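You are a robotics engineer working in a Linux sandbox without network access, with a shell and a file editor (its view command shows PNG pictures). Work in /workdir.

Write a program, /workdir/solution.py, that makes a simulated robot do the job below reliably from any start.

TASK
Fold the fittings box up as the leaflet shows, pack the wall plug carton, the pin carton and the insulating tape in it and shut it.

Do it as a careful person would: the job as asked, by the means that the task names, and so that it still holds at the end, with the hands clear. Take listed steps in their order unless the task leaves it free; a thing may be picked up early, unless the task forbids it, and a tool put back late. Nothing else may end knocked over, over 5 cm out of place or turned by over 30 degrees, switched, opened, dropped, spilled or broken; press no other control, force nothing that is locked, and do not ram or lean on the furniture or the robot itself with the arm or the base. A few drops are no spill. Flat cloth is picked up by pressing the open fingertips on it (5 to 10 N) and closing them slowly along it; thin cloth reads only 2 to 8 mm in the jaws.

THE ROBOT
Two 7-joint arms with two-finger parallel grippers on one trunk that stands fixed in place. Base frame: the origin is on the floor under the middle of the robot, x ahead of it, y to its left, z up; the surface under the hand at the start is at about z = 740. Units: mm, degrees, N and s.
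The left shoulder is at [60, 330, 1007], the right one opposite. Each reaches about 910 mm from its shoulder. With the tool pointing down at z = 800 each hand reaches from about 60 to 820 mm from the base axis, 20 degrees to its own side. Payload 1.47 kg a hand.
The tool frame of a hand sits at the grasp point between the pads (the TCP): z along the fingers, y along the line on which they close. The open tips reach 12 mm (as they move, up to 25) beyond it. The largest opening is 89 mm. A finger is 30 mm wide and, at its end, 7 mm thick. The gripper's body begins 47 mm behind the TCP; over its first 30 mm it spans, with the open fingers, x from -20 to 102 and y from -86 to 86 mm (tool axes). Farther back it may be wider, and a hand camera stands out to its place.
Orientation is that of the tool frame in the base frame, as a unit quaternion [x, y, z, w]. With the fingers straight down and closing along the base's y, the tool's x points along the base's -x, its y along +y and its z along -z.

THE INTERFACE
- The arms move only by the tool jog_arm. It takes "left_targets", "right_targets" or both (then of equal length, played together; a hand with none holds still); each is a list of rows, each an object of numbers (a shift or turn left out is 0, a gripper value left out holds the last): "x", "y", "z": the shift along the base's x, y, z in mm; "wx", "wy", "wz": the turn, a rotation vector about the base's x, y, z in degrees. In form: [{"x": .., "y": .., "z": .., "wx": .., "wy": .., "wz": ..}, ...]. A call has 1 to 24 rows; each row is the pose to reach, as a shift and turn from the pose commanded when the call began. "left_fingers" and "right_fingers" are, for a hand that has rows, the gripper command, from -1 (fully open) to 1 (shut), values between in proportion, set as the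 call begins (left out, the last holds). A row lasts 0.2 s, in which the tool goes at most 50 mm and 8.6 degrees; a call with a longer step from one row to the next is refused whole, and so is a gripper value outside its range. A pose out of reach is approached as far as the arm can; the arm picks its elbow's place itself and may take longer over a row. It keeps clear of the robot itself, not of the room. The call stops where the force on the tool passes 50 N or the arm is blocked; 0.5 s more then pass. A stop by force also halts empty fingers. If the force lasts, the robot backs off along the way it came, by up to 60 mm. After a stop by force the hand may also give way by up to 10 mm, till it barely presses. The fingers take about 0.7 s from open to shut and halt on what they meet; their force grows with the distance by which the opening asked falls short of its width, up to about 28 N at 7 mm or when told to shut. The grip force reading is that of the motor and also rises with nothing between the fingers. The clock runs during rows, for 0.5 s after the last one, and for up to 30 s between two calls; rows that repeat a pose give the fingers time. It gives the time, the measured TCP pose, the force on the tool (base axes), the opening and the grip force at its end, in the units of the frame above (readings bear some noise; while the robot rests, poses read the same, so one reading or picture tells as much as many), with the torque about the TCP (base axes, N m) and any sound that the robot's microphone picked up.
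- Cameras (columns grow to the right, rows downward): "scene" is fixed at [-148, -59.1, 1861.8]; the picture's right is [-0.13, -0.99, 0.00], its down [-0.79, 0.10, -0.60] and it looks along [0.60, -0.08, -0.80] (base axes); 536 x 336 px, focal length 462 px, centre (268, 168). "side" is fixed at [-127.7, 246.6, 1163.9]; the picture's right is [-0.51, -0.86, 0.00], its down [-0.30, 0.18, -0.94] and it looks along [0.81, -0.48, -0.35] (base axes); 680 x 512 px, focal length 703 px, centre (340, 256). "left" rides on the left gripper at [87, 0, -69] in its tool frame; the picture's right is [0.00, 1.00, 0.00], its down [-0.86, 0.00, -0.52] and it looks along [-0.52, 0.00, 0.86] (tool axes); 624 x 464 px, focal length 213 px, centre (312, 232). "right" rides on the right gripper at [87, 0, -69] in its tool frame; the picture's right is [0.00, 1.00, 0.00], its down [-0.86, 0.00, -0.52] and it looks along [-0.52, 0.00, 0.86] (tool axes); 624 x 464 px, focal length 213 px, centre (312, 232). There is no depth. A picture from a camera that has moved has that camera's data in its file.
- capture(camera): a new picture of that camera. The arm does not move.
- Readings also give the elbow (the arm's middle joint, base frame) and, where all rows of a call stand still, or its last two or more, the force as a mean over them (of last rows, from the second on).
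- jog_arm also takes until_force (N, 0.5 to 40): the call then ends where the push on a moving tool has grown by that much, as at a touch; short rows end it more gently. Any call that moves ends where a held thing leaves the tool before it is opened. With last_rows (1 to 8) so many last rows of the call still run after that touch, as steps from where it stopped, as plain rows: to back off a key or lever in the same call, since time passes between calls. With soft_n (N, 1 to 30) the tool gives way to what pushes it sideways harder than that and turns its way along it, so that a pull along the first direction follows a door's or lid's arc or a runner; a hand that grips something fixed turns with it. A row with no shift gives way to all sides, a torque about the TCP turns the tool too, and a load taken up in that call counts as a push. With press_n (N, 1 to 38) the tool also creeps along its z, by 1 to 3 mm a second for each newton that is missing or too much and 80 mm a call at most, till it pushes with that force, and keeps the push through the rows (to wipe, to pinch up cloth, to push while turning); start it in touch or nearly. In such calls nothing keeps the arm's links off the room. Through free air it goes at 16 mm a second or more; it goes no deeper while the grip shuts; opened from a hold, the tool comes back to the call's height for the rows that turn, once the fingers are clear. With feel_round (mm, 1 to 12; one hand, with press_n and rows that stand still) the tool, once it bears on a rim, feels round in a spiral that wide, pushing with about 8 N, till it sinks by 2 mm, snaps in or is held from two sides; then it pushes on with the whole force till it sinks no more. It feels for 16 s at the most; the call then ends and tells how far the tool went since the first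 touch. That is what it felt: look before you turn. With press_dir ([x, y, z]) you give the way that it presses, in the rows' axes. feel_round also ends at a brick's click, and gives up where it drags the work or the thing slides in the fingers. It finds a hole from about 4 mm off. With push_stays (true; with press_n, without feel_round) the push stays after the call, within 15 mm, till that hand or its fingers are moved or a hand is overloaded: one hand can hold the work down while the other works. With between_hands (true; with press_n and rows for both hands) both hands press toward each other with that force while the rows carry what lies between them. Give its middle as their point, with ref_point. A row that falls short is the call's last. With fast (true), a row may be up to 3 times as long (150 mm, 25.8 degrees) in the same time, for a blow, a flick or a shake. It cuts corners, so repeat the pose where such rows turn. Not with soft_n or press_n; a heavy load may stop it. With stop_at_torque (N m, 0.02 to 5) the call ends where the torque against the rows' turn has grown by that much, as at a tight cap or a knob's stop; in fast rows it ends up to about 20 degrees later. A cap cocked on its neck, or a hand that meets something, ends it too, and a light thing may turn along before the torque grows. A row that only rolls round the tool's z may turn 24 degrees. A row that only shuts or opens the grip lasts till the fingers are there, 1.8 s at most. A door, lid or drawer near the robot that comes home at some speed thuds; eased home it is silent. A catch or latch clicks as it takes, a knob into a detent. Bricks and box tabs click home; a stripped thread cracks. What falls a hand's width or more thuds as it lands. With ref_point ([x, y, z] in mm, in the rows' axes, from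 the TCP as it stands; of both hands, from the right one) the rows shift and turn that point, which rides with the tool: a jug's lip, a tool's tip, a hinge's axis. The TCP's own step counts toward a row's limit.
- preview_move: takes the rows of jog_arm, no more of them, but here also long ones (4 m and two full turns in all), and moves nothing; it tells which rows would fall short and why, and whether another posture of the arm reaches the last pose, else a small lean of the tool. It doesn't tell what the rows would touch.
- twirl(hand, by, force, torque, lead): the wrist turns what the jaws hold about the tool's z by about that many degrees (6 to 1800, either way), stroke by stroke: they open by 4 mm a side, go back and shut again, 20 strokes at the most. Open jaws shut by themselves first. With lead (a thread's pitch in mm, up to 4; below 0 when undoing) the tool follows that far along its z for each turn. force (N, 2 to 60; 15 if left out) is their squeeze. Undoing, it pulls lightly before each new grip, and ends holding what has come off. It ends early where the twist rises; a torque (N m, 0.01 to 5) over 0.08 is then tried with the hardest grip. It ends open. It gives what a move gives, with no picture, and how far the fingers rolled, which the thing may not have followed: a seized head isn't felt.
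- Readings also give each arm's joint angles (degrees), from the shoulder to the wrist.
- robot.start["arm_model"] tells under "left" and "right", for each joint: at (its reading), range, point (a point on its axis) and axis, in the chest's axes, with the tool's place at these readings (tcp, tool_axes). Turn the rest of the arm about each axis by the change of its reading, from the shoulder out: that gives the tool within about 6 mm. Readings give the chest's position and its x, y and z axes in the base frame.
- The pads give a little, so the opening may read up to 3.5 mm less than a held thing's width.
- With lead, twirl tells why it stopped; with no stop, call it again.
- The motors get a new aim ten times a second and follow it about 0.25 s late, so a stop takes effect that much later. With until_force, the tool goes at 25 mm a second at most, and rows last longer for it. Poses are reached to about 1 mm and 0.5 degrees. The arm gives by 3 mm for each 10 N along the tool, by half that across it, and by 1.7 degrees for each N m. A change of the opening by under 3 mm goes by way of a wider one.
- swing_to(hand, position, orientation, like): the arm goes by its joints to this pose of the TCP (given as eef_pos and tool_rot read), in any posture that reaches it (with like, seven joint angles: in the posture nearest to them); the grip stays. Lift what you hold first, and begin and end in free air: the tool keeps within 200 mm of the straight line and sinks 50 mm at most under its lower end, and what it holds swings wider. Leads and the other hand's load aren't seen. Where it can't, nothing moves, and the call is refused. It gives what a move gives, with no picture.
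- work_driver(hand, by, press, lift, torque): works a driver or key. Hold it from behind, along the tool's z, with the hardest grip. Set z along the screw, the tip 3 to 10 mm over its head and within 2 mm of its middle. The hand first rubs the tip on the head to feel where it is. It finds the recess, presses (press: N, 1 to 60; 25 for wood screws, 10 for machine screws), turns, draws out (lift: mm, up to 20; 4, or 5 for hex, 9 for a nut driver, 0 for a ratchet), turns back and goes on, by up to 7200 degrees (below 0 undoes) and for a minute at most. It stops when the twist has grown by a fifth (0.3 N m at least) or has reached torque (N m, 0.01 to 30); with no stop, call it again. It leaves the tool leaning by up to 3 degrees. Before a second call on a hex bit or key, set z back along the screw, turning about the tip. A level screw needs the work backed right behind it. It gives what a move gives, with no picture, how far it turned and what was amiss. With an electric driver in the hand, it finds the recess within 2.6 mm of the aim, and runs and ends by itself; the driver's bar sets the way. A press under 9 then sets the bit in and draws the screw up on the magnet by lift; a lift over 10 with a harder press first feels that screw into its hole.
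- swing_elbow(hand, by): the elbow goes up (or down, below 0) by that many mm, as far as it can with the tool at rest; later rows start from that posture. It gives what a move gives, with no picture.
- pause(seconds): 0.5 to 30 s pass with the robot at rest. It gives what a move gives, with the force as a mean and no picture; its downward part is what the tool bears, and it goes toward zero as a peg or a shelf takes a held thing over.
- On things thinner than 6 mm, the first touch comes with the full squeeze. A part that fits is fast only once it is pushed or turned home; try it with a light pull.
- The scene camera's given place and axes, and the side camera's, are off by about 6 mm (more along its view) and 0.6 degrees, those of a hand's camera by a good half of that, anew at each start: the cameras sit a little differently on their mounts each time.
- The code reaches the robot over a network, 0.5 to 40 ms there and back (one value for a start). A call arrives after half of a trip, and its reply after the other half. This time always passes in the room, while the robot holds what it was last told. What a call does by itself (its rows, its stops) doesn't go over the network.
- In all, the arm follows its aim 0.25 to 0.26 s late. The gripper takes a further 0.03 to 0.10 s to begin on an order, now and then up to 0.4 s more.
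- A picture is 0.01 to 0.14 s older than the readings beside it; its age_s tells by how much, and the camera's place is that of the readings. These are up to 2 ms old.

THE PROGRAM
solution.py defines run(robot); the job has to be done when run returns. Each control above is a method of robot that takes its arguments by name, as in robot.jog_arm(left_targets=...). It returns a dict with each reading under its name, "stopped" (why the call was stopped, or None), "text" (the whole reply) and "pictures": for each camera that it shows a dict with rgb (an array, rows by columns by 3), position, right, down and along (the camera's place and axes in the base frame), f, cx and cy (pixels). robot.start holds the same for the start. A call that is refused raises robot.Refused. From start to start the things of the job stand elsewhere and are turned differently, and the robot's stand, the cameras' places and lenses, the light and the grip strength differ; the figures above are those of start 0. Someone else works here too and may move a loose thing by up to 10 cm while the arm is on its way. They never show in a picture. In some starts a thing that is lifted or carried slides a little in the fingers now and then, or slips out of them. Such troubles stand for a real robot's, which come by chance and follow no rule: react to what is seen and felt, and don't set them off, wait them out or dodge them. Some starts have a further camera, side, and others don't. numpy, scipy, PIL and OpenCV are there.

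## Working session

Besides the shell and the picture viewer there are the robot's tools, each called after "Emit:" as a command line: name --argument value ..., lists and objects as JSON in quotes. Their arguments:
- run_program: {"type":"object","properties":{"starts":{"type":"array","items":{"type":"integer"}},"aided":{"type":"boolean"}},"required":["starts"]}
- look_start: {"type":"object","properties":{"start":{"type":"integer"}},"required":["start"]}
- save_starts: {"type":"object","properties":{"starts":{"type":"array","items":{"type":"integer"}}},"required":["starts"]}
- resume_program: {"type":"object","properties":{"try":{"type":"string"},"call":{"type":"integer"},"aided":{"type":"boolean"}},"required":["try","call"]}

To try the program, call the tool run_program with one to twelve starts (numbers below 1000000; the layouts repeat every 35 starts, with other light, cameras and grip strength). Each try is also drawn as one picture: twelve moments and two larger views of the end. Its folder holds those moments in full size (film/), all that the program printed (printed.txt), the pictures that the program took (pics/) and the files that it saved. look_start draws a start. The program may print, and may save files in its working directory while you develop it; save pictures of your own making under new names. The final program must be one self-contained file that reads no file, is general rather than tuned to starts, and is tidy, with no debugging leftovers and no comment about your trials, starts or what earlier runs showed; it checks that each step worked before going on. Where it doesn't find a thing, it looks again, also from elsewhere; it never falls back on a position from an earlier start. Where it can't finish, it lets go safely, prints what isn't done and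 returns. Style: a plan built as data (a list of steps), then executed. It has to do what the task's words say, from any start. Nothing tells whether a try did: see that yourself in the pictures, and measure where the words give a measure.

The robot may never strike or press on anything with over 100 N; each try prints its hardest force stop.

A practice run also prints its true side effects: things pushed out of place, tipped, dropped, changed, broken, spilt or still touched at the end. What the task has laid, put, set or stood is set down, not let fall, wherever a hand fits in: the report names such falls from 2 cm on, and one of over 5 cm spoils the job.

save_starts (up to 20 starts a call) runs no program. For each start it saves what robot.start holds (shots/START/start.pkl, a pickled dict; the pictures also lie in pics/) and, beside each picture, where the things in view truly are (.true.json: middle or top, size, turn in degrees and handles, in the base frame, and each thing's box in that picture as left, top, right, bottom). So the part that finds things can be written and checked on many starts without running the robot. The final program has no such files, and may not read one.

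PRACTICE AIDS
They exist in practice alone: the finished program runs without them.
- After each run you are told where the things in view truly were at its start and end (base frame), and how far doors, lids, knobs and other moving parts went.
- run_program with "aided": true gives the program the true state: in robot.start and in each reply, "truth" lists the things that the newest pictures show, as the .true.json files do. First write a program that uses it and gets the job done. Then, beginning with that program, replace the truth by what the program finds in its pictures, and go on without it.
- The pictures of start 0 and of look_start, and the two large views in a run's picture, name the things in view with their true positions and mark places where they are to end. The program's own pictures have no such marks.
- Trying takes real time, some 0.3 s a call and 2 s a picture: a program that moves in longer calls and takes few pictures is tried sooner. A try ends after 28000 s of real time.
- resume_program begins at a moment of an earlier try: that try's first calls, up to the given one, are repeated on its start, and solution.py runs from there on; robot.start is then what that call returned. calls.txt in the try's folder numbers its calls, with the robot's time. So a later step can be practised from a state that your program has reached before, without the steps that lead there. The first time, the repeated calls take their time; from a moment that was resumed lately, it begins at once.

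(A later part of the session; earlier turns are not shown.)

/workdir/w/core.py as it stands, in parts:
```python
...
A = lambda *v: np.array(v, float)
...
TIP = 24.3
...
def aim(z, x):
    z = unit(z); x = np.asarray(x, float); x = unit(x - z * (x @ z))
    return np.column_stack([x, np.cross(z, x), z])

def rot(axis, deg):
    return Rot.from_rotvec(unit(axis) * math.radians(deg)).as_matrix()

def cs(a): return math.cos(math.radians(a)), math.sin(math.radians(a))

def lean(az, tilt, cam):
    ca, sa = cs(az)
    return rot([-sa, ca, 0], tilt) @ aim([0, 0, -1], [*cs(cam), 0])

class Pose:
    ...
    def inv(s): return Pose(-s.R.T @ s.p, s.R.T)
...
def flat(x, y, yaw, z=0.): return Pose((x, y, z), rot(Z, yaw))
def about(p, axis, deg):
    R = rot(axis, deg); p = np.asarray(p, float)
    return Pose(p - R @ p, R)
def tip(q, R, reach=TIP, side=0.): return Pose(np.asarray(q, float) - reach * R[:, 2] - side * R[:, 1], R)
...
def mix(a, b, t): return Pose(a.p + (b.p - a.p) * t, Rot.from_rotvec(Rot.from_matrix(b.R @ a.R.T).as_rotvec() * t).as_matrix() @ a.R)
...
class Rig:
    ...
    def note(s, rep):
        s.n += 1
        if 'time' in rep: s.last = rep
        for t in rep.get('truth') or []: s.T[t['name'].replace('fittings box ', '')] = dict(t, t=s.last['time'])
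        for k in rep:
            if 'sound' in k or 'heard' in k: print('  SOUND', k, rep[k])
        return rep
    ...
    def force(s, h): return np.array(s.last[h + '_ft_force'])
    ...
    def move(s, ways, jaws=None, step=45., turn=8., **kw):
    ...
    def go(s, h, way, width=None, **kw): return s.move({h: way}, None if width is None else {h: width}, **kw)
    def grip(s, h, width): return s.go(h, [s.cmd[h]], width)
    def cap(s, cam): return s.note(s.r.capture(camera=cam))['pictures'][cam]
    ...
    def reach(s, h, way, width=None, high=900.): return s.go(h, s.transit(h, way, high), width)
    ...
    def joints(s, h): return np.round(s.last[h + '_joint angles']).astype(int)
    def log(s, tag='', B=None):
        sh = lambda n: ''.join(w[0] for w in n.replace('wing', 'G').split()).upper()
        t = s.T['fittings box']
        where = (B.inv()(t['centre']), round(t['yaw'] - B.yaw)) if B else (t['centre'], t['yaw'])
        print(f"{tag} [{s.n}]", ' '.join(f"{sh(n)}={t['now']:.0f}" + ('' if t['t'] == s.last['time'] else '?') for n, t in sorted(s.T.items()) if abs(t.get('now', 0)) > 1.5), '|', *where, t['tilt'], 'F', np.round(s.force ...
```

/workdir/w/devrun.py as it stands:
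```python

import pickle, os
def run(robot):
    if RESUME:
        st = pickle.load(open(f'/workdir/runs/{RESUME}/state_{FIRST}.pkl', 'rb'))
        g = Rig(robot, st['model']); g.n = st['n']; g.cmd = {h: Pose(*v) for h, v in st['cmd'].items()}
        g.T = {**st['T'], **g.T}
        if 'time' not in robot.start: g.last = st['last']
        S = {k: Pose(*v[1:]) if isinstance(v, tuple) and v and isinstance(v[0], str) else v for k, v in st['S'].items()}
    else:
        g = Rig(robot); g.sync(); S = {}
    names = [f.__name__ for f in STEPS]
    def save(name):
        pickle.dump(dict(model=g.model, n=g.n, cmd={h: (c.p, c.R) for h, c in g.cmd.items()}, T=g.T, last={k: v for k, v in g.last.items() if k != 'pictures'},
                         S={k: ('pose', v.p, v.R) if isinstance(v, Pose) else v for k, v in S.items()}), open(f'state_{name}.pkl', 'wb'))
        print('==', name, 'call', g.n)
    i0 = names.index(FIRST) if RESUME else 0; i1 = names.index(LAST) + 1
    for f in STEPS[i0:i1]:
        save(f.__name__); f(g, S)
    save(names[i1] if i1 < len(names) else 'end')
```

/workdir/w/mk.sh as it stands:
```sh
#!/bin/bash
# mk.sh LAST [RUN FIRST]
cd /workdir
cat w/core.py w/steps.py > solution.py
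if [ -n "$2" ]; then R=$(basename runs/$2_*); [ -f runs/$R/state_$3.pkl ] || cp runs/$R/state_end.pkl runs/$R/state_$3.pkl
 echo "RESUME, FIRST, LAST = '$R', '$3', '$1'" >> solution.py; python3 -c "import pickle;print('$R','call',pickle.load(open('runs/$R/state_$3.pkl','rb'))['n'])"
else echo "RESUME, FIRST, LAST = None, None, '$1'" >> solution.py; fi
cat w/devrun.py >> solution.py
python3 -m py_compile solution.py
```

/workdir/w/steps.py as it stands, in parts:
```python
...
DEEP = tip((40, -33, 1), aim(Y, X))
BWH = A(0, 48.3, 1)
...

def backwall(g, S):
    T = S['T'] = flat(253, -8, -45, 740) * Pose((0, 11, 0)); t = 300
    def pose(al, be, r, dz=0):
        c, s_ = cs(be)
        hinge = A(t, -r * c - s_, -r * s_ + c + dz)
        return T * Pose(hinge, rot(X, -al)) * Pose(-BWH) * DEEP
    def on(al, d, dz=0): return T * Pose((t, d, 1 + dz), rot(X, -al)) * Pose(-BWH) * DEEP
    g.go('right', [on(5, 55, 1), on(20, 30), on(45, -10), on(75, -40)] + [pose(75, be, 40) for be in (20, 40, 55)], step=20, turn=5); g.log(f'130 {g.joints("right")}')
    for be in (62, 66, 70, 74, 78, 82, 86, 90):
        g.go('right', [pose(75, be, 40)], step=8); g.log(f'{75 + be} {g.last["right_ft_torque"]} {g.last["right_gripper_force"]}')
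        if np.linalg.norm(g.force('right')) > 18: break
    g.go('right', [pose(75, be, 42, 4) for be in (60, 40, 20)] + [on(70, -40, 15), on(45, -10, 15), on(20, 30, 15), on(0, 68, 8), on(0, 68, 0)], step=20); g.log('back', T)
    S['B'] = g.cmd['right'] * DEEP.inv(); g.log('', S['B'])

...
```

View /workdir/w/a.png

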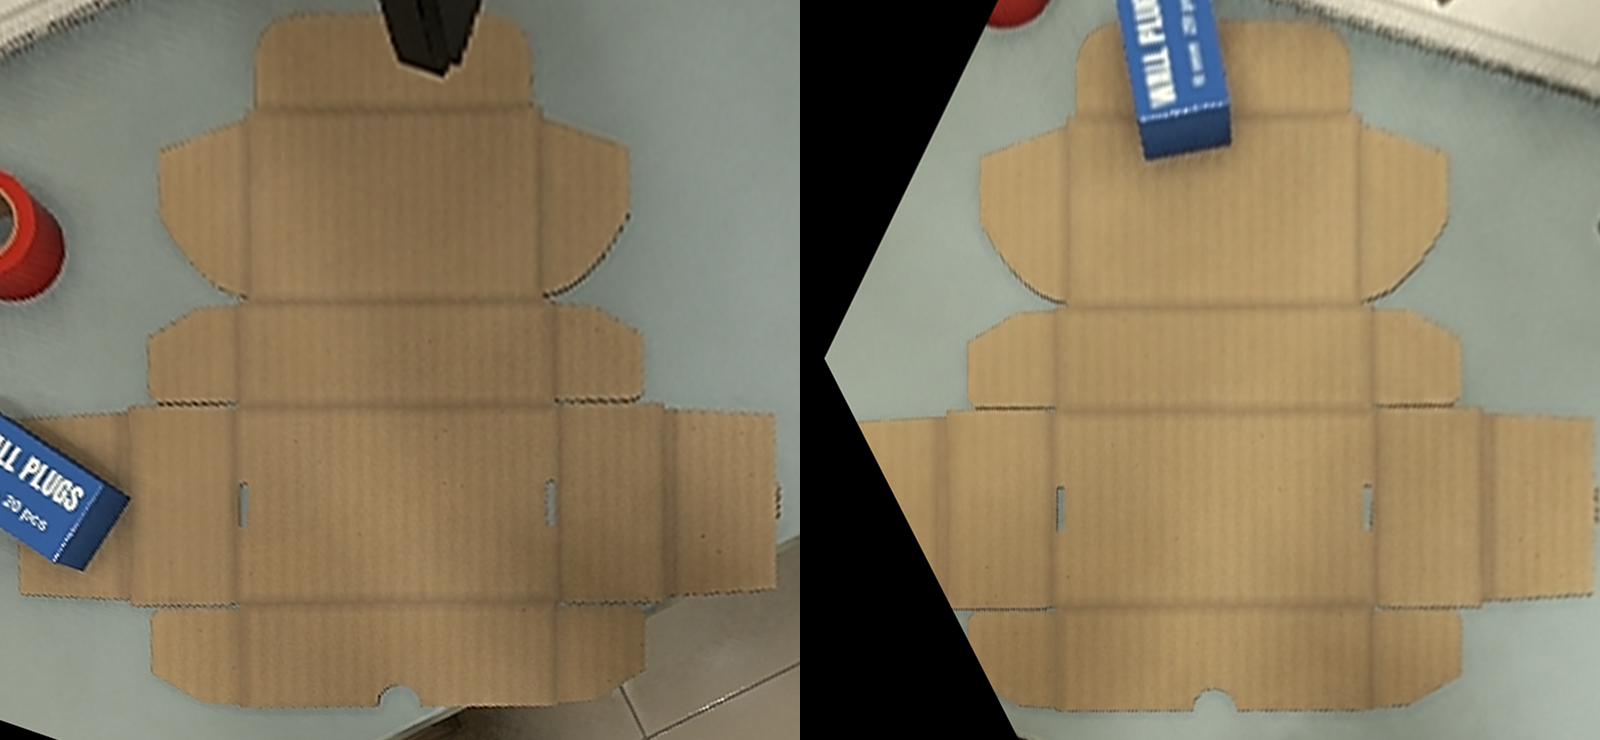

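```bash
cd /workdir; cat > w/model.py <<'E'

def mirrored(pts): return pts + [(-u, v) for u, v in pts[::-1]]
# panel: parent, a point of its crease, the crease's direction (right-handed for folding up), outline
PANELS = {
    'floor': (None, None, None, mirrored([(80.9, -48.6), (80.9, 48.3)])),
    'front': ('floor', (0, -48.6), -X, mirrored([(78.4, -48.6), (78.4, -100), (10, -100), (7, -93), (0, -90)])),
    'back': ('floor', (0, 48.3), X, mirrored([(78.4, 48.3), (78.4, 100.5)])),
    'lid': ('back', (0, 100.5), X, mirrored([(72.5, 100.5), (72.5, 194.9)])),
    'tuck': ('lid', (0, 194.9), X, mirrored([(68, 194.9), (67.5, 222), (65, 231.5), (58.5, 238.5), (49, 241)])),
}
for _n, _s in (('left', -1), ('right', 1)):
    for _k, (_p, _u, _o) in {
        'front ear': ('front', 78.4, [(78.4, -51), (118, -51), (122, -56), (122, -83), (101, -98), (78.4, -98.5)]),
        'back ear': ('back', 78.4, [(78.4, 51), (118, 51), (122, 56), (122, 83), (101, 98), (78.4, 98.5)]),
        'outer': ('floor', 80.9, [(80.9, -49), (132.8, -49), (132.8, 49), (80.9, 49)]),
        'top': (_n + ' outer', 132.8, [(132.8, -46.5), (137.7, -46.5), (137.7, 46.5), (132.8, 46.5)]),
        'inner': (_n + ' top', 137.7, [(137.7, -46.5), (187, -43.5), (187, 43.5), (137.7, 46.5)]),
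        'wing': ('lid', 72.5, [(72.5, 103), (85, 107), (97, 116), (108, 129), (116, 145), (116, 177), (72.5, 193)]),
    }.items():
        PANELS[f'{_n} {_k}'] = (_p, (_s * _u, 0), -_s * Y, [(_s * u, v) for u, v in _o])

def panel_poses(folds):
    poses = {}
    for name, (parent, at, axis, _) in PANELS.items():
        poses[name] = poses[parent] * about((*at, 1), axis, folds.get(name, 0)) if parent else Pose()
    return poses
E
cat > w/off.py <<'E'
exec(open('/workdir/w/core.py').read()); exec(open('/workdir/w/model.py').read())
from scipy.spatial import cKDTree
from functools import lru_cache
import pickle
def boxpts(x0,x1,y0,y1,z0,z1,d=4):
    g=np.stack(np.meshgrid(*[np.linspace(a,b,max(2,int(abs(b-a)/d)+2)) for a,b in ((x0,x1),(y0,y1),(z0,z1))],indexing='ij'),-1)
    m=np.zeros(g.shape[:3],bool); m[[0,-1]]=True; m[:,[0,-1]]=True; m[:,:,[0,-1]]=True
    return g[m]
@lru_cache(None)
def hand(w):
    f=w/88.8; dz=np.interp(w,[0,44.5,88.8],[0,-1.3,-12.3]); h=w/2
    ey,ez=np.interp(w,[0,44.5,88.8],[50,70,86]),np.interp(w,[0,44.5,88.8],[-36,-50,-68])
    fin=np.vstack([boxpts(-15,15,h,h+7,-16+dz,24.3+dz,2),boxpts(-13,13,h+7,h+12,-16+dz,16+dz,3)])
    link=[boxpts(-15,15,h+2,h+16,-28+dz,-16+dz)]
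    for a,b in (((h+16,-22+dz),(ey,ez)),((ey,ez),(52,-80))):
        for t in np.linspace(0,1,12):
            y,z=np.array(a)*(1-t)+np.array(b)*t; link.append(boxpts(-15,15,y-6,y,z-3,z,5))
    link=np.vstack(link); M=A(1,-1,1)
    body=[boxpts(-25,25,-52,52,-50,-48)]
    for z in np.arange(-52,-150,-5.):
        x=np.interp(-z,[48,150],[25,37]); b=boxpts(-x,x,-52,52,z,z+.01,5); body.append(b[(abs(b[:,0])>x-.1)|(abs(b[:,1])>51.9)])
    a=np.linspace(0,6.28,40)
    for z in np.arange(-150,-260,-6.): body.append(np.c_[40*np.cos(a),40*np.sin(a),a*0+z])
    cam=np.vstack([boxpts(73,113,-18,18,-104,-64),boxpts(30,80,-6,6,-135,-95)])
    return dict(fin=np.vstack([fin,fin*M]),link=np.vstack([link,link*M]),body=np.vstack(body),cam=cam)
@lru_cache(None)
def panel(name):
    o=np.array(PANELS[name][3],float); lo,hi=o.min(0),o.max(0)
    g=np.stack(np.meshgrid(np.arange(lo[0],hi[0],2.),np.arange(lo[1],hi[1],2.)),-1).reshape(-1,2)
    g=g[[cv2.pointPolygonTest(o.astype('f4'),tuple(map(float,p)),False)>=0 for p in g]]
    e=np.vstack([np.linspace(a,b,int(np.linalg.norm(b-a))+2) for a,b in zip(o,np.roll(o,-1,0))])
    g=np.vstack([g,e]); return cKDTree(np.c_[g,np.ones(len(g))])
def clear(H,w,folds,lim=12):
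    out={}; P=panel_poses(folds)
    for part,pts in hand(round(w)).items():
        q=H(pts)
        if q[:,2].min()<lim: out[part+'/table']=round(q[:,2].min())
        for n,p in P.items():
            d=panel(n).query(p.inv()(q),distance_upper_bound=lim+1)[0].min()-1
            if d<lim: out[part+'/'+n]=round(d)
    return out
def hh(H1,w1,H2,w2):
    return round(cKDTree(H1(np.vstack(list(hand(round(w1)).values())))).query(H2(np.vstack(list(hand(round(w2)).values()))[::3]))[0].min())
E
cat > w/o2.py <<'E'
exec(open('/workdir/w/off.py').read())
def earpath(back, a, tilt, yaw, z=13, r=29):
    s=-1 if back else 1; c,sn=cs(a)
    K=A(-78.4,-48.5*s+(2.5 if back else 0),0)+r*A(-c,s*sn,0)+A(-sn,-s*c,0)
    side=np.clip((a-90)/15,-1,1)
    R=rot(Z,yaw)@lean(180,tilt,-90)
    return tip(K+rot(Z,yaw)@A(-4,s*15*side,0)+z*Z,R)
for back in (0,1):
  for a in (0,20,45,70,90,110,130,145,160):
    H=earpath(back,a,52 if back else 45,(-15+a*0.15 if back else 0),z=15)
    print(back,a,clear(H,0,{'front':90,'back':79,'left back ear' if back else 'left front ear':a},9))
E
python3 w/o2.py
```

```text
0 0 {'fin/left front ear': 0, 'fin/left outer': 8}
0 20 {'fin/left front ear': 0, 'fin/left outer': 8}
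0 45 {'fin/left front ear': 0, 'fin/left outer': 8}
0 70 {'fin/front': 9, 'fin/left front ear': 0, 'fin/left outer': 8}
0 90 {'fin/left front ear': 0, 'fin/left outer': 8}
0 110 {'fin/floor': 8, 'fin/left front ear': 0, 'fin/left outer': 8}
0 130 {'fin/floor': 8, 'fin/left front ear': 0}
0 145 {'fin/floor': 8, 'fin/left front ear': 0}
0 160 {'fin/floor': 8, 'fin/left front ear': 0, 'link/left front ear': 8}
1 0 {'fin/left back ear': -1, 'fin/left outer': 9, 'link/left wing': 9}
1 20 {'fin/left back ear': 0, 'fin/left outer': 7, 'link/left wing': 6}
1 45 {'fin/left back ear': 0, 'fin/left outer': 7, 'link/left wing': 2, 'body/left wing': 7}
1 70 {'fin/back': 7, 'fin/left back ear': 0, 'fin/left outer': 7, 'link/left wing': 7, 'body/left wing': 1}
1 90 {'fin/left back ear': 0, 'fin/left outer': 8}
1 110 {'fin/floor': 7, 'fin/left back ear': 0, 'fin/left outer': 8}
1 130 {'fin/floor': 7, 'fin/left back ear': 0}
1 145 {'fin/floor': 7, 'fin/left back ear': 0}
1 160 {'fin/floor': 7, 'fin/left back ear': 1}
```

```bash
cd /workdir; python3 - <<'E'
s=open('w/steps.py').read()
i=s.index('def backwall')
s=s[:i]+'''def wait(g, secs): g.note(g.r.pause(seconds=secs))
def backwall(g, S):
    T = S['T'] = flat(253, -8, -45, 740) * Pose((0, 11, 0)); t = 300
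    def pose(al, be, r=40, dz=0):
        c, s_ = cs(be)
        hinge = A(t, -r * c - s_, -r * s_ + c + dz)
        return T * Pose(hinge, rot(X, -al)) * Pose(-BWH) * DEEP
    def on(al, d, dz=0): return T * Pose((t, d, 1 + dz), rot(X, -al)) * Pose(-BWH) * DEEP
    g.go('right', [on(5, 55, 1), on(20, 30), on(45, -10), on(60, -40)] + [pose(60, be) for be in (20, 40, 60, 76)], step=25); g.log(f'130 {g.joints("right")}')
    for be in (82, 86, 90, 94):
        g.go('right', [pose(60, be)], step=8); g.log(f'{60 + be}')
        if np.linalg.norm(g.force('right')) > 10: break
    wait(g, 5)
    g.go('right', [pose(a, 82) + T.R @ A(0, -4 - (60 - a) / 5, 0) for a in (45, 30, 15, 0)] + [on(0, -25, 12), on(0, 68, 12), on(0, 68, 0)], step=25); g.log('back', T)
    S['B'] = g.cmd['right'] * DEEP.inv(); g.log('', S['B'])

HOLD = tip((45, -75, 1), aim(rot(Z, 15) @ Y, X))
FWH = A(0, -48.6, 1)
def holder(B, a=90): return B * about(FWH, X, -a) * HOLD
def frontwall(g, S):
    B = S['B']; T = S['T']
    g.grip('right', 16)
    g.go('right', holder(B, 0), step=15); g.grip('right', 0); g.log('regrip', B)
    W = S['B'] = T * flat(300, 90, 0)
    g.go('right', [holder(mix(B, W, t), 90 * t) for t in np.linspace(0.1, 1, 10)]); g.log(f'up {g.joints("right")}', W)

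def sided(P, h):
    M = np.diag([-1., 1, 1])
    return P if h == 'left' else Pose(M @ P.p, M @ P.R @ np.diag([1., -1, 1]))
def earpose(back, a, out=0., r=30):
    s = -1 if back else 1; c, sn = cs(a)
    tilt, yaw, z = (57, np.interp(a, [0, 70, 140], [-15, 0, 10]), 19) if back else (45, 0, 15)
    K = A(-78.4, -48.5 * s + (3.5 if back else 0), z) + r * A(-c, s * sn, 0) + (1 + out) * A(-sn, -s * c, 0)
    return tip(K + rot(Z, yaw) @ A(-4, s * 15 * np.clip((a - 90) / 15, -1, 1), 0), rot(Z, yaw) @ lean(180, tilt, -90))
def ear(g, S, h, back, first):
    B = S['B']; P = lambda *a: B * sided(earpose(back, *a), h); out = B.R @ A(-1 if h == 'left' else 1, 0, 0)
    pre = [P(0, 10) + 45 * out + 15 * Z, P(0, 10)]
    if first: g.reach(h, pre + [P(90), P(140)], 0); print(g.joints(h))
    g.go(h, pre + [P(a) for a in (15, 30, 45, 60, 75, 90, 105, 120, 130)], step=20); g.cap(h); g.log('130', B)
    for a in (140, 150, 160):
        g.go(h, P(a), step=10); g.log(a, B)
    wait(g, 4)
    g.go(h, [P(a, 4) for a in (140, 120, 105, 90)] + [P(90) + 75 * out + 15 * Z], step=20); g.log('rest', B)
def leftears(g, S):
    ear(g, S, 'left', 0, 1); ear(g, S, 'left', 1, 0)

def rollpose(u, z, tilt, w): return tip((u, 0, z), lean(180, tilt, -90), TIP - w / 40, -w / 2)
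def outpose(u, z, tilt, w): return tip((u, 0, z), lean(180, tilt, -90), TIP - w / 40, w / 2)
def roll(g, S, h):
    B = S['B']; o = 'right' if h == 'left' else 'left'; sg = 1 if h == 'left' else -1
    P = lambda *a: B * sided(rollpose(*a), h); O = lambda *a: B * sided(outpose(*a), h)
    held = g.cmd[o]
    g.go(h, [P(-215, 30, 57, 0), P(-215, 12, 57, 0)])
    g.go(o, B * about((sg * 81, 0, 0), Y, sg * 9) * B.inv() * held, turn=4); g.log('tilted', B)
    g.go(h, P(-174, 12, 57, 0), step=20)
    g.move({o: held, h: P(-168, 28, 55, 0)}, turn=4); g.log('under', B)
    g.go(h, [P(-150, 50, 50, 0), P(-128, 66, 45, 0)], step=15); g.log('raised', B)
    g.go(h, P(-122, 66, 45, 40), 40); g.cap(h)
    g.go(h, P(-90, 66, 45, 40), step=15); g.log('mid', B)
    g.go(h, O(-84, 33, 45, 40), step=15); g.log('wall up', B); g.cap(h); g.cap(o)
    g.go(h, [O(-83, 28, 30, 40), O(-83, 22, 15, 40)], step=10, turn=5); g.log('15', B)
    g.go(h, [O(-83, 14, 0, 40)], step=10, turn=5); g.log('over', B); g.cap(h)
    for w in (30, 20, 10):
        g.go(h, O(-83, 12, 0, w)); g.grip(h, w); g.log(w, B)
    g.go(h, O(-82, 12, 0, 7)); g.grip(h, 0); g.log('shut', B); print(g.last['text'][-300:])
def leftroll(g, S):
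    roll(g, S, 'left'); wait(g, 3); g.grip('left', 25); g.log('open', S['B']); g.grip('right', 25); g.log('open', S['B']); g.cap('left')

STEPS = [drag, pinch, backwall, frontwall, leftears, leftroll]
'''
open('w/steps.py','w').write(s)
E
cat > w/o2.py <<'E'
exec(open('/workdir/w/off.py').read()); exec(open('/workdir/w/steps.py').read())
for a in (0,20,45,70,90,110,145,160):
    print(a,clear(earpose(1,a),0,{'front':90,'back':79,'left back ear':a},7))
H=holder(Pose())
for p,w in ((earpose(0,160),0),(outpose(-84,33,45,40),40),(outpose(-83,14,0,40),40)): print(hh(H,0,p,w),clear(p,w,{'front':90,'back':79,'left back ear':90,'left front ear':90,'left outer':90,'left top':50,'left inner':60},9))
print(clear(rollpose(-215,12,57,0),0,{'front':90,'back':79}))
E
python3 w/o2.py; w/mk.sh leftroll 014 backwall
```

```text
0 {'fin/left back ear': 0}
20 {'fin/left back ear': 0}
45 {'fin/left back ear': 0}
70 {'fin/left back ear': 0}
90 {'fin/left back ear': 0}
110 {'fin/left back ear': 1}
145 {'fin/left back ear': 1}
160 {'fin/left back ear': 1}
81 {'fin/floor': 8, 'fin/left front ear': -1, 'fin/left outer': -1, 'fin/left top': 4, 'fin/left inner': 2, 'link/left front ear': 0, 'link/left outer': 0, 'link/left top': 0, 'link/left inner': 0}
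92 {'fin/left front ear': 5, 'fin/left back ear': 5, 'fin/left outer': 2}
39 {'fin/left front ear': 4, 'fin/left back ear': 4, 'fin/left outer': 1, 'fin/left top': 1, 'fin/left inner': 0, 'link/left outer': 3, 'link/left top': 3, 'link/left inner': 7}
{'fin/table': 6, 'link/table': 3, 'body/table': 8}
014_start27 call 14
```

```bash
cd /workdir; sed -i 's/P(-215, 30, 57, 0), P(-215, 12, 57, 0)/P(-215, 30, 52, 0), P(-215, 12, 52, 0)/; s/P(-174, 12, 57, 0)/P(-176, 12, 52, 0)/; s/P(-168, 28, 55, 0)/P(-168, 28, 52, 0)/' w/steps.py; w/mk.sh leftroll 014 backwall
```

```text
014_start27 call 14
```

Emit:
resume_program --try "014_start27" --call 14 --aided true

```text
start 27: the program ran to its end; ended at 107 s after 51 calls; force stops 0; side effects: fit box front is still touched; fit box left inner is still touched; picture: runs/018_start27/film.png
truly, at the start (base frame, mm): fittings box middle [538.0, -137.0, 741.0], turned -51.0 degrees; wall plug carton middle [522.0, 113.0, 749.0], turned -44.0 degrees; fittings box inside top [541.0, -135.0, 742.0], turned -51.0 degrees; pin carton middle [876.0, -188.0, 748.0], turned 31.0 degrees; insulating tape middle [551.0, 251.0, 748.0], turned -9.0 degrees; fittings box front wall middle [480.0, -184.0, 741.0], turned to 0.0 degrees (shut 90.0, open 0.0); fittings box left front ear middle [419.0, -105.0, 741.0], turned to -0.0 degrees (shut 90.0, open 0.0); fittings box left outer wall middle [471.0, -54.0, 741.0], turned to -0.0 degrees (shut 90.0, open 0.0); fittings box left wall top middle [453.0, -32.0, 741.0], turned to -0.0 degrees (shut 90.0, open 0.0); fittings box right front ear middle [543.0, -260.0, 741.0], turned to -0.0 degrees (shut 90.0, open 0.0); fittings box left inner wall middle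 [436.0, -10.0, 741.0], turned to -0.0 degrees (shut 90.0, open 0.0); fittings box right outer wall middle [604.0, -221.0, 741.0], turned to -0.0 degrees (shut 90.0, open 0.0); fittings box back wall middle [596.0, -91.0, 741.0], turned to -0.0 degrees (shut 90.0, open 0.0); fittings box left back ear middle [532.0, -14.0, 741.0], turned to 0.0 degrees (shut 90.0, open 0.0); fittings box right wall top middle [622.0, -243.0, 741.0], turned to -0.0 degrees (shut 90.0, open 0.0); fittings box right back ear middle [656.0, -169.0, 741.0], turned to 0.0 degrees (shut 90.0, open 0.0)
truly, at the end (base frame, mm): fittings box middle [543.0, -138.0, 741.0], turned -38.0 degrees; wall plug carton middle [522.0, 113.0, 749.0], turned -44.0 degrees; fittings box inside top [546.0, -135.0, 742.0], turned -38.0 degrees; pin carton middle [876.0, -188.0, 748.0], turned 31.0 degrees; insulating tape middle [551.0, 251.0, 748.0], turned -9.0 degrees; fittings box left inner wall middle [461.0, -75.0, 745.0], turned to 35.2 degrees (shut 90.0, open 0.0); fittings box left front ear middle [456.0, -126.0, 773.0], turned to 95.3 degrees (shut 90.0, open 0.0); fittings box left back ear middle [506.0, -63.0, 771.0], turned to 97.3 degrees (shut 90.0, open 0.0); fittings box left outer wall middle [459.0, -73.0, 741.0], turned to 0.0 degrees (shut 90.0, open 0.0); fittings box front wall middle [505.0, -187.0, 763.0], turned to 57.6 degrees (shut 90.0, open 0.0); fittings box right front ear middle [583.0, -248.0, 762.0], turned to 0.5 degrees (shut 90.0, open 0.0); fittings box left wall top middle [440.0, -58.0, 743.0], turned to 141.8 degrees (shut 90.0, open 0.0); fittings box back wall middle [578.0, -94.0, 766.0], turned to 71.2 degrees (shut 90.0, open 0.0); fittings box right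 outer wall middle [627.0, -204.0, 741.0], turned to 0.5 degrees (shut 90.0, open 0.0); fittings box left lid wing middle [521.0, -18.0, 836.0], turned to 0.4 degrees (shut 90.0, open 0.0); fittings box right wall top middle [650.0, -222.0, 742.0], turned to 1.2 degrees (shut 90.0, open 0.0)
truly, parts that move: fittings box front wall turns from 90 (shut) to 0 (open) degrees: 0 at the start, -1.5 to 90.2 on the way, 57.6 at the end; fittings box left front ear turns from 90 (shut) to 0 (open) degrees: -0 at the start, -0 to 160 on the way, 95.3 at the end; fittings box left outer wall turns from 90 (shut) to 0 (open) degrees: -0 at the start, -0 to 14.1 on the way, 0 at the end; fittings box left wall top turns from 90 (shut) to 0 (open) degrees: -0 at the start, -0 to 157.9 on the way, 141.8 at the end; fittings box right front ear turns from 90 (shut) to 0 (open) degrees: -0 at the start, -0 to 0.5 on the way, 0.5 at the end; fittings box left inner wall turns from 90 (shut) to 0 (open) degrees: -0 at the start, -0 to 44 on the way, 35.2 at the end; fittings box right outer wall turns from 90 (shut) to 0 (open) degrees: -0 at the start, -1.9 to 2.4 on the way, 0.5 at the end; fittings box back wall turns from 90 (shut) to 0 (open) degrees: -0 at the start, -0.1 to 140.9 on the way, 71.2 at the end
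6] w 0.0 2.0
140 [28] BW=75 FW=90 LFE=138 | [0.5 0.1 1. ] 0 0 F [0 0 0] [-1  0  6] w 0.0 2.0
150 [29] BW=75 FW=90 LFE=150 | [0.5 0.1 1. ] 0 0 F [0 1 0] [0 0 6] w 0.0 2.0
160 [30] BW=75 FW=90 LFE=160 | [0.5 0.1 1. ] 0 0 F [-1  0  1] [0 0 4] w 0.0 2.0
rest [32] BW=75 FW=90 LFE=92 | [ 1.2 -0.6  1. ] 0 0 F [ 0 -1 -1] [-1  0  5] w 0.0 2.0
130 [34] BW=82 FW=90 LBE=122 LFE=100 | [ 1.2 -0.6  1. ] 0 0 F [0 0 0] [-1 -1  6] w 0.0 2.0
140 [35] BW=80 FW=90 LBE=132 LFE=92 | [ 1.2 -0.6  1. ] 0 0 F [0 1 0] [ 0 -1  5] w 0.0 2.0
150 [36] BW=76 FW=90 LBE=143 LFE=92 | [ 1.2 -0.6  1. ] 0 0 F [0 0 0] [-1 -1  6] w 0.0 2.0
160 [37] BW=71 FW=90 LBE=152 LFE=92 | [ 1.2 -0.6  1. ] 0 0 F [ 1  0 -1] [0 0 5] w 0.0 2.0
rest [39] BW=71? FW=90 LBE=87 LFE=74 | [ 1.2 -0.6  1. ] 0 0 F [0 0 1] [-1 -2  6] w 0.0 2.0
== leftroll call 39
tilted [41] BW=71 FW=90 LBE=87? LFE=74 ROW=2 RWT=4 | [ 4.1  0.8 13. ] 0 6 F [0 0 0] [0 0 6] w 0.0 2.0
under [43] BW=71 FW=89 LBE=87 LFE=75 LIW=12 LOW=14 LWT=13 | [1.2 0.8 2. ] 0 1 F [-1  0 -1] [-1 -1  5] w 0.0 2.0
raised [44] BW=71? FW=89 LBE=87 LFE=75 LIW=11 LOW=14 LWT=74 | [1.2 0.8 2. ] 0 0 F [-1  0 -1] [1 0 4] w 0.0 2.0
mid [47] BW=71? FW=90 LBE=87 LFE=76 LIW=9 LOW=4 LWT=103 | [1.2 0.8 2. ] 0 0 F [0 0 1] [1 1 4] w 40.2 2.0
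wall up [48] BW=71 FW=90 LBE=88 LFE=90 LIW=8 LOW=5 LWT=146 | [1.2 0.8 2. ] 0 0 F [0 1 0] [ 1 -1  4] w 40.2 2.0
15 [51] BW=71 FW=90 LBE=90 LFE=92 LIW=7 LWT=156 | [1.2 0.8 2. ] 0 0 F [0 0 0] [-1  1  4] w 40.2 2.0
over [52] BW=71 FW=90 LBE=98 LFE=102 LIW=13 LWT=158 | [1.2 0.8 1. ] 0 0 F [ 0 -1  2] [ 1 -1  4] w 40.2 2.0
30 [55] BW=71 FW=90 LBE=102 LFE=105 LIW=18 LWT=157 | [1.2 0.8 1. ] 0 0 F [-1  1  2] [0 0 2] w 29.9 2.0
20 [57] BW=71 FW=90 LBE=102 LFE=105 LIW=18 LWT=157 | [1.2 0.8 1. ] 0 0 F [-1  0  0] [1 0 3] w 20.0 2.0
10 [59] BW=71 FW=90 LBE=94 LFE=95 LIW=40 LWT=137 | [-0.2  0.8  1. ] 0 0 F [0 0 3] [0 0 3] w 10.7 2.0
shut [61] BW=71 FW=90 LBE=94 LFE=93 LIW=44 LWT=133 | [-1.6  0.8  1. ] 0 0 F [ 2 -1  3] [-1  3  4] w 2.4 2.0
ght_gripper_force: 24.6
right_joint angles: [150.0, -32.3, -138.5, 114.0, -10.4, 50.9, 60.5]
right_elbow: [242.6, -396.0, 1237.6]
left joints allow a turn about the tool's z of: [120.0, -290.0]
chest position: [0.1, -0.0, 1007.1]
chest axes: [[1.0, 0.0, 0.0001], [0.0, 1.0, 0.0], [-0.0001, 0.0, 1.0]]
open [63] BW=71 FW=90 LBE=97 LFE=98 LIW=37 LWT=141 | [-0.9  0.1  1. ] 0 0 F [0 0 0] [-1  2  3] w 24.6 2.0
open [64] BW=71 FW=58 LBE=97 LFE=95 LIW=35 LWT=142 | [-3.  12.1  1. ] 7 0 F [0 0 1] [ 0 -1  0] w 24.6 24.7
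== end call 65
```

```bash
cd /workdir; head -14 runs/018_start27/printed.txt | cut -c1-150; cat > w/mont.py <<'E'
import sys,glob,cv2,numpy as np
run=glob.glob(f'/workdir/runs/{sys.argv[1]}_*')[0]
fs=sorted(f for f in glob.glob(run+'/pics/*.png') if not f.split('/')[-1].startswith('000'))
if len(sys.argv)>2 and sys.argv[2]=='film': fs=sorted(glob.glob(run+'/film/*.png')); del sys.argv[2]
if len(sys.argv)>2: fs=[fs[int(i)] for i in sys.argv[2].split(',')]
ims=[]
for f in fs[:9]:
    im=cv2.resize(cv2.imread(f),(520,387),interpolation=cv2.INTER_AREA); cv2.putText(im,f.split('/')[-1][:-4],(5,18),0,.6,(0,255,255),2); ims.append(im)
n=2 if len(ims) in(2,4) else 3
while len(ims)%n: ims.append(ims[0]*0)
cv2.imwrite('/workdir/w/a.png',np.vstack([np.hstack(ims[i:i+n]) for i in range(0,len(ims),n)])); print(len(fs))
E
python3 w/mont.py 018 0,1,2,3,4,5
```

```text
== backwall call 14
130 [105 -50 -93 141 103 -30 -68] [15] BW=134 | [449.0, -239.0, 743.0] -45.0 60 F [ 0  1 -1] [-1 -1  0] w 44.9 2.1
142 [16] BW=138 | [450.0, -237.0, 742.0] -45.0 60 F [0 1 0] [-3 -3  3] w 44.9 2.1
146 [17] BW=140 | [451.0, -236.0, 742.0] -45.0 61 F [ 0 -1  0] [-5 -7  4] w 44.9 2.1
150 [18] BW=141 ROW=-2 | [452.0, -235.0, 742.0] -45.0 61 F [0 1 0] [-8 -8  7] w 44.9 2.1
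back [20] BW=78 | [301.2  20.1   1. ] 0 0 F [0 0 0] [ 0 -1  3] w 44.9 2.1
 [20] BW=78 | [1.2 0.4 1. ] 0 0 F [0 0 0] [ 0 -1  3] w 44.9 2.1
== frontwall call 20
regrip [23] BW=77 | [1.2 0.4 1. ] 0 1 F [1 1 0] [0 0 0] w 44.9 2.0
up [ 154  -30 -143  114   -8   50   59] [24] BW=75 FW=90 | [0.5 0.1 1. ] 0 0 F [ 0 -1  0] [-1 -1  6] w 44.9 2.0
== leftears call 24
[  55   19   -1  132 -157   16   74]
130 [27] BW=75 FW=90 LFE=130 | [0.5 0.1 1. ] 0 0 F [0 0 1] [0 0 6] w 0.0 2.0
140 [28] BW=75 FW=90 LFE=138 | [0.5 0.1 1. ] 0 0 F [0 0 0] [-1  0  6] w 0.0 2.0
6
```

View /workdir/w/a.png

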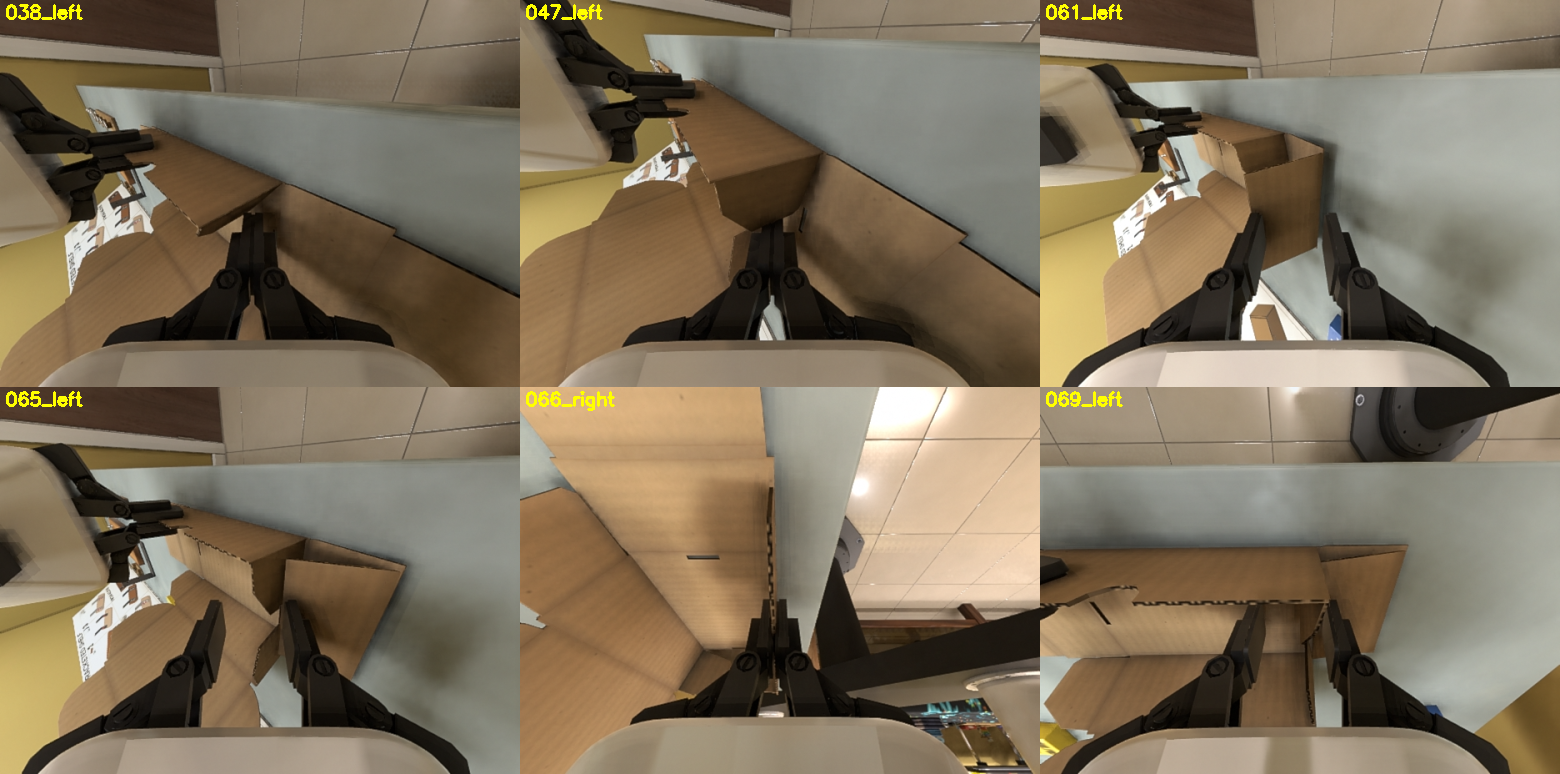

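```bash
cd /workdir; python3 - <<'E'
s=open('w/steps.py').read()
i=s.index('def earpose'); j=s.index('def rollpose')
s=s[:i]+'''def earpose(back, a, out=0.):
    s = -1 if back else 1; c, sn = cs(a); r = np.interp(a, [20, 60, 120, 145], [30, 21, 21, 30])
    tilt, yaw, z = (55, np.interp(a, [0, 70, 140], [-15, 0, 10]), 16) if back else (45, 0, 13)
    K = A(-78.4, -48.5 * s + (4 if back else 0), z) + r * A(-c, s * sn, 0) + (1 + out) * A(-sn, -s * c, 0)
    return tip(K + rot(Z, yaw) @ A(-4, s * 15 * np.clip((a - 90) / 15, -1, 1), 0), rot(Z, yaw) @ lean(180, tilt, -90))
def poke(u, v, z, tilt=50, yaw=0): return tip((u, v, z), rot(Z, yaw) @ lean(180, tilt, -90))
def ear(g, S, h, back, first):
    B = S['B']; P = lambda *a: B * sided(earpose(back, *a), h); out = B.R @ A(-1 if h == 'left' else 1, 0, 0)
    pre = [P(0, 10) + 45 * out + 15 * Z, P(0, 10)]
    if first: g.reach(h, pre + [P(90), P(140)], 0); print(g.joints(h))
    g.go(h, pre + [P(a) for a in (20, 40, 60, 75, 90, 105, 120, 135, 150, 165 if not back else 172)], step=20); g.cap(h); g.log('in', B)
    wait(g, 4)
    g.go(h, [P(a, 3) for a in (145, 120, 105, 90)] + [P(90) + 70 * out + 15 * Z], step=20); g.log('rest', B)
def ears(g, S, h):
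    B = S['B']; K = lambda *a: B * sided(poke(*a), h)
    ear(g, S, h, 1, 1); ear(g, S, h, 0, 0)
    g.go(h, [K(-110, 2, 22), K(-68, 2, 22), K(-68, 2, 22), K(-130, 2, 25)], step=20); g.log('seat', B)
    g.go(h, [K(-150, 95, 30, 55, -25), K(-70, 95, 25, 55, -25), K(-62, 66, 25, 55, -25), K(-62, 66, 25, 55, -25), K(-70, 95, 25, 55, -25), K(-160, 95, 30, 55, -25)], step=25); g.log('nudge', B)
def leftears(g, S): ears(g, S, 'left')

'''+s[j:]
open('w/steps.py','w').write(s)
E
cat > w/o2.py <<'E'
exec(open('/workdir/w/off.py').read()); exec(open('/workdir/w/steps.py').read())
for p,b in ((poke(-70,95,25,55,-25),71),(poke(-62,66,25,55,-25),88),(poke(-150,95,30,55,-25),71)): print(clear(p,0,{'front':90,'back':b,'left back ear':90},9))
E
python3 w/o2.py; w/mk.sh leftroll 018 leftears
```

```text
{'link/left wing': 6, 'body/left wing': 0}
{'fin/back': 0, 'fin/left back ear': 6, 'link/left wing': 8, 'body/left wing': 3}
{}
018_start27 call 24
```

Emit:
resume_program --try "018_start27" --call 24 --aided true

```text
start 27: the program ran to its end; ended at 108 s after 37 calls; force stops 0; side effects: fit box front is still touched; picture: runs/019_start27/film.png
truly, at the start (base frame, mm): fittings box middle [538.0, -137.0, 741.0], turned -51.0 degrees; wall plug carton middle [522.0, 113.0, 749.0], turned -44.0 degrees; fittings box inside top [541.0, -135.0, 742.0], turned -51.0 degrees; pin carton middle [876.0, -188.0, 748.0], turned 31.0 degrees; insulating tape middle [551.0, 251.0, 748.0], turned -9.0 degrees; fittings box front wall middle [480.0, -184.0, 741.0], turned to 0.0 degrees (shut 90.0, open 0.0); fittings box left front ear middle [419.0, -105.0, 741.0], turned to -0.0 degrees (shut 90.0, open 0.0); fittings box left outer wall middle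 [471.0, -54.0, 741.0], turned to -0.0 degrees (shut 90.0, open 0.0); fittings box left wall top middle [453.0, -32.0, 741.0], turned to -0.0 degrees (shut 90.0, open 0.0); fittings box right front ear middle [543.0, -260.0, 741.0], turned to -0.0 degrees (shut 90.0, open 0.0); fittings box left inner wall middle [436.0, -10.0, 741.0], turned to -0.0 degrees (shut 90.0, open 0.0); fittings box right outer wall middle [604.0, -221.0, 741.0], turned to -0.0 degrees (shut 90.0, open 0.0); fittings box back wall middle [596.0, -91.0, 741.0], turned to -0.0 degrees (shut 90.0, open 0.0); fittings box left back ear middle [532.0, -14.0, 741.0], turned to 0.0 degrees (shut 90.0, open 0.0); fittings box right wall top middle [622.0, -243.0, 741.0], turned to -0.0 degrees (shut 90.0, open 0.0); fittings box right back ear middle [656.0, -169.0, 741.0], turned to 0.0 degrees (shut 90.0, open 0.0)
truly, at the end (base frame, mm): fittings box middle [548.0, -136.0, 743.0], turned -44.0 degrees; wall plug carton middle [522.0, 113.0, 749.0], turned -44.0 degrees; fittings box inside top [551.0, -134.0, 744.0], turned -44.0 degrees; pin carton middle [876.0, -188.0, 748.0], turned 31.0 degrees; insulating tape middle [551.0, 251.0, 748.0], turned -9.0 degrees; fittings box right front ear middle [577.0, -250.0, 766.0], turned to 0.5 degrees (shut 90.0, open 0.0); fittings box front wall middle [505.0, -181.0, 767.0], turned to 53.8 degrees (shut 90.0, open 0.0); fittings box right outer wall middle [625.0, -211.0, 743.0], turned to 0.6 degrees (shut 90.0, open 0.0); fittings box left inner wall middle [431.0, -23.0, 744.0], turned to -0.0 degrees (shut 90.0, open 0.0); fittings box left wall top middle [451.0, -42.0, 744.0], turned to -0.0 degrees (shut 90.0, open 0.0); fittings box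 left front ear middle [434.0, -112.0, 766.0], turned to 0.0 degrees (shut 90.0, open 0.0); fittings box right wall top middle [646.0, -230.0, 744.0], turned to 1.2 degrees (shut 90.0, open 0.0); fittings box left outer wall middle [471.0, -62.0, 743.0], turned to 0.7 degrees (shut 90.0, open 0.0); fittings box right back ear middle [660.0, -164.0, 763.0], turned to 0.2 degrees (shut 90.0, open 0.0); fittings box back wall middle [589.0, -94.0, 765.0], turned to 68.9 degrees (shut 90.0, open 0.0); fittings box right inner wall middle [666.0, -250.0, 745.0], turned to -0.0 degrees (shut 90.0, open 0.0)
truly, parts that move: fittings box front wall turns from 90 (shut) to 0 (open) degrees: 0 at the start, -1.5 to 90.2 on the way, 53.8 at the end; fittings box left front ear turns from 90 (shut) to 0 (open) degrees: -0 at the start, -0 to -0 on the way, 0 at the end; fittings box left outer wall turns from 90 (shut) to 0 (open) degrees: -0 at the start, -0 to 0.9 on the way, 0.7 at the end; fittings box left wall top turns from 90 (shut) to 0 (open) degrees: -0 at the start, -0 to -0 on the way, -0 at the end; fittings box right front ear turns from 90 (shut) to 0 (open) degrees: -0 at the start, -0 to 0.5 on the way, 0.5 at the end; fittings box left inner wall turns from 90 (shut) to 0 (open) degrees: -0 at the start, -0 to -0 on the way, -0 at the end; fittings box right outer wall turns from 90 (shut) to 0 (open) degrees: -0 at the start, -1.9 to 2.5 on the way, 0.6 at the end; fittings box back wall turns from 90 (shut) to 0 (open) degrees: -0 at the start, -0.1 to 140.9 on the way, 68.9 at the end
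all 35
  short left 110.2 1.9 [ 175  -65 -125  173   15  -95 -138] , 1.0]]
tilted [37] BW=68 FW=90 LBE=95 ROW=2 RWT=4 | [ 2.6  0.8 12. ] 0 6 F [0 0 0] [-2  1  6] w 0.3 2.0
  short left 109.1 2.0 [ 174  -62 -122  168   18  -87 -139] 
  short left 109.6 2.0 [ 172  -58 -116  168   23  -83 -139] 
under [39] BW=69 FW=90 LBE=95? | [0.5 1.5 2. ] 0 1 F [0 0 0] [ 1 -1  5] w 0.3 2.0
  short left 109.4 1.7 [ 160  -44  -94  160   49  -59 -147] 
raised [40] BW=69 FW=90 LBE=95? | [0.5 1.5 2. ] 0 1 F [1 0 0] [ 0 -1  4] w 0.3 2.0
  short left 109.6 1.7 [ 162  -46  -98  162   44  -62 -145] 
  short left 108.7 1.8 [ 166  -46 -101  155   46  -58 -148] 
mid [43] BW=69 FW=90 LBE=95? | [0.5 1.5 2. ] 0 1 F [1 0 0] [0 0 4] w 39.8 2.0
  short left 109.1 1.7 [ 170  -47 -106  148   46  -55 -150] 
wall up [44] BW=69 FW=90 LBE=95? | [0.5 1.5 2. ] 0 1 F [0 0 0] [ 0 -2  4] w 39.8 2.0
  short left 120.7 17.7 [ 175  -38 -107  134   80  -39 -176] 
15 [47] BW=69 FW=90 LBE=95? | [0.5 1.5 2. ] 0 1 F [0 0 0] [1 0 4] w 39.8 2.0
  short left 131.2 32.6 [ 175  -38 -107  134   80  -39 -175] 
over [48] BW=69 FW=90 LBE=95? | [0.5 1.5 2. ] 0 1 F [ 0  0 -1] [0 0 5] w 39.8 2.0
  short left 131.5 32.6 [ 175  -38 -106  135   79  -40 -173] 
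  short left 131.6 32.6 [ 175  -38 -106  135   79  -40 -173] 
30 [51] BW=69 FW=90 LBE=95? | [0.5 1.5 2. ] 0 0 F [0 0 0] [1 0 4] w 30.0 2.0
  short left 131.4 32.6 [ 174  -38 -106  137   78  -40 -172] 
  short left 131.5 32.6 [ 174  -38 -106  137   78  -40 -172] 
20 [53] BW=69 FW=90 LBE=95? | [0.5 1.5 2. ] 0 0 F [0 0 0] [1 0 5] w 20.1 2.0
  short left 131.9 32.6 [ 173  -37 -105  138   78  -40 -171] 
  short left 131.9 32.6 [ 173  -37 -105  138   78  -40 -171] 
10 [55] BW=69 FW=90 LBE=95? | [0.5 1.5 2. ] 0 0 F [0 0 0] [1 0 4] w 10.0 2.0
  short left 131.8 32.6 [ 173  -37 -105  138   78  -40 -171] 
  short left 131.8 32.6 [ 173  -37 -105  138   78  -40 -171] 
shut [57] BW=69 FW=90 LBE=95? | [0.5 1.5 2. ] 0 0 F [0 1 1] [1 0 4] w 0.0 2.0
right_gripper_force: 24.2
right_joint angles: [150.1, -32.5, -138.5, 113.4, -10.4, 51.4, 60.8]
right_elbow: [243.9, -396.2, 1229.9]
left joints allow a turn about the tool's z of: [0.0, -360.0]
chest position: [0.2, -0.0, 1007.1]
chest axes: [[1.0, 0.0, 0.0001], [0.0, 1.0, 0.0], [-0.0001, 0.0, 1.0]]
  short left 131.8 32.6 [ 173  -37 -105  138   78  -40 -171] 
open [59] BW=69 FW=90 LBE=95? | [0.5 1.5 2. ] 0 0 F [1 1 0] [ 0 -1  3] w 25.0 2.0
open [60] BW=69 FW=54 LBE=95? | [-0.9 17.1  3. ] 1 3 F [0 0 0] [-2  0  0] w 25.0 24.8
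== end call 61
```

```bash
cd /workdir; head -18 runs/019_start27/printed.txt | cut -c1-170
```

```text
== leftears call 24
[ 156  -49 -137  147  -23  -40 -129]
in [27] BW=68 FW=90 LBE=164 | [0.5 0.1 1. ] 0 0 F [ 0 -1  0] [-1  1  5] w 0.3 2.0
rest [29] BW=68? FW=90 LBE=95 | [ 1.2 -0.6  1. ] 0 0 F [1 1 0] [0 1 5] w 0.3 2.0
  short left 113.2 1.0 [ 175  -88 -100  137   37  -83 -175] , 1.0]]
in [31] BW=68 FW=90 LBE=95? | [ 1.2 -0.6  1. ] 0 0 F [0 0 0] [0 0 5] w 0.3 2.0
  short left 111.7 1.0 [ 175  -74 -106  158   38  -88 -154] , 1.0]]
rest [33] BW=68 FW=90 LBE=95? | [ 1.2 -0.6  1. ] 0 0 F [-1  1 -1] [0 0 6] w 0.3 2.0
  short left 112.8 1.2 [ 173  -67 -114  159   27  -83 -148] 
seat [34] BW=68 FW=90 LBE=95? | [ 1.2 -0.6  1. ] 0 0 F [ 0  0 -1] [1 1 6] w 0.3 2.0
  short left 114.5 1.0 [ 121  -53 -122  166  -28  -29 -152] 
nudge [35] BW=68 FW=90 LBE=95? | [ 1.2 -0.6  1. ] 0 0 F [0 0 0] [0 0 5] w 0.3 2.0
== leftroll call 35
  short left 110.2 1.9 [ 175  -65 -125  173   15  -95 -138] , 1.0]]
tilted [37] BW=68 FW=90 LBE=95 ROW=2 RWT=4 | [ 2.6  0.8 12. ] 0 6 F [0 0 0] [-2  1  6] w 0.3 2.0
  short left 109.1 2.0 [ 174  -62 -122  168   18  -87 -139] 
  short left 109.6 2.0 [ 172  -58 -116  168   23  -83 -139] 
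under [39] BW=69 FW=90 LBE=95? | [0.5 1.5 2. ] 0 1 F [0 0 0] [ 1 -1  5] w 0.3 2.0
```

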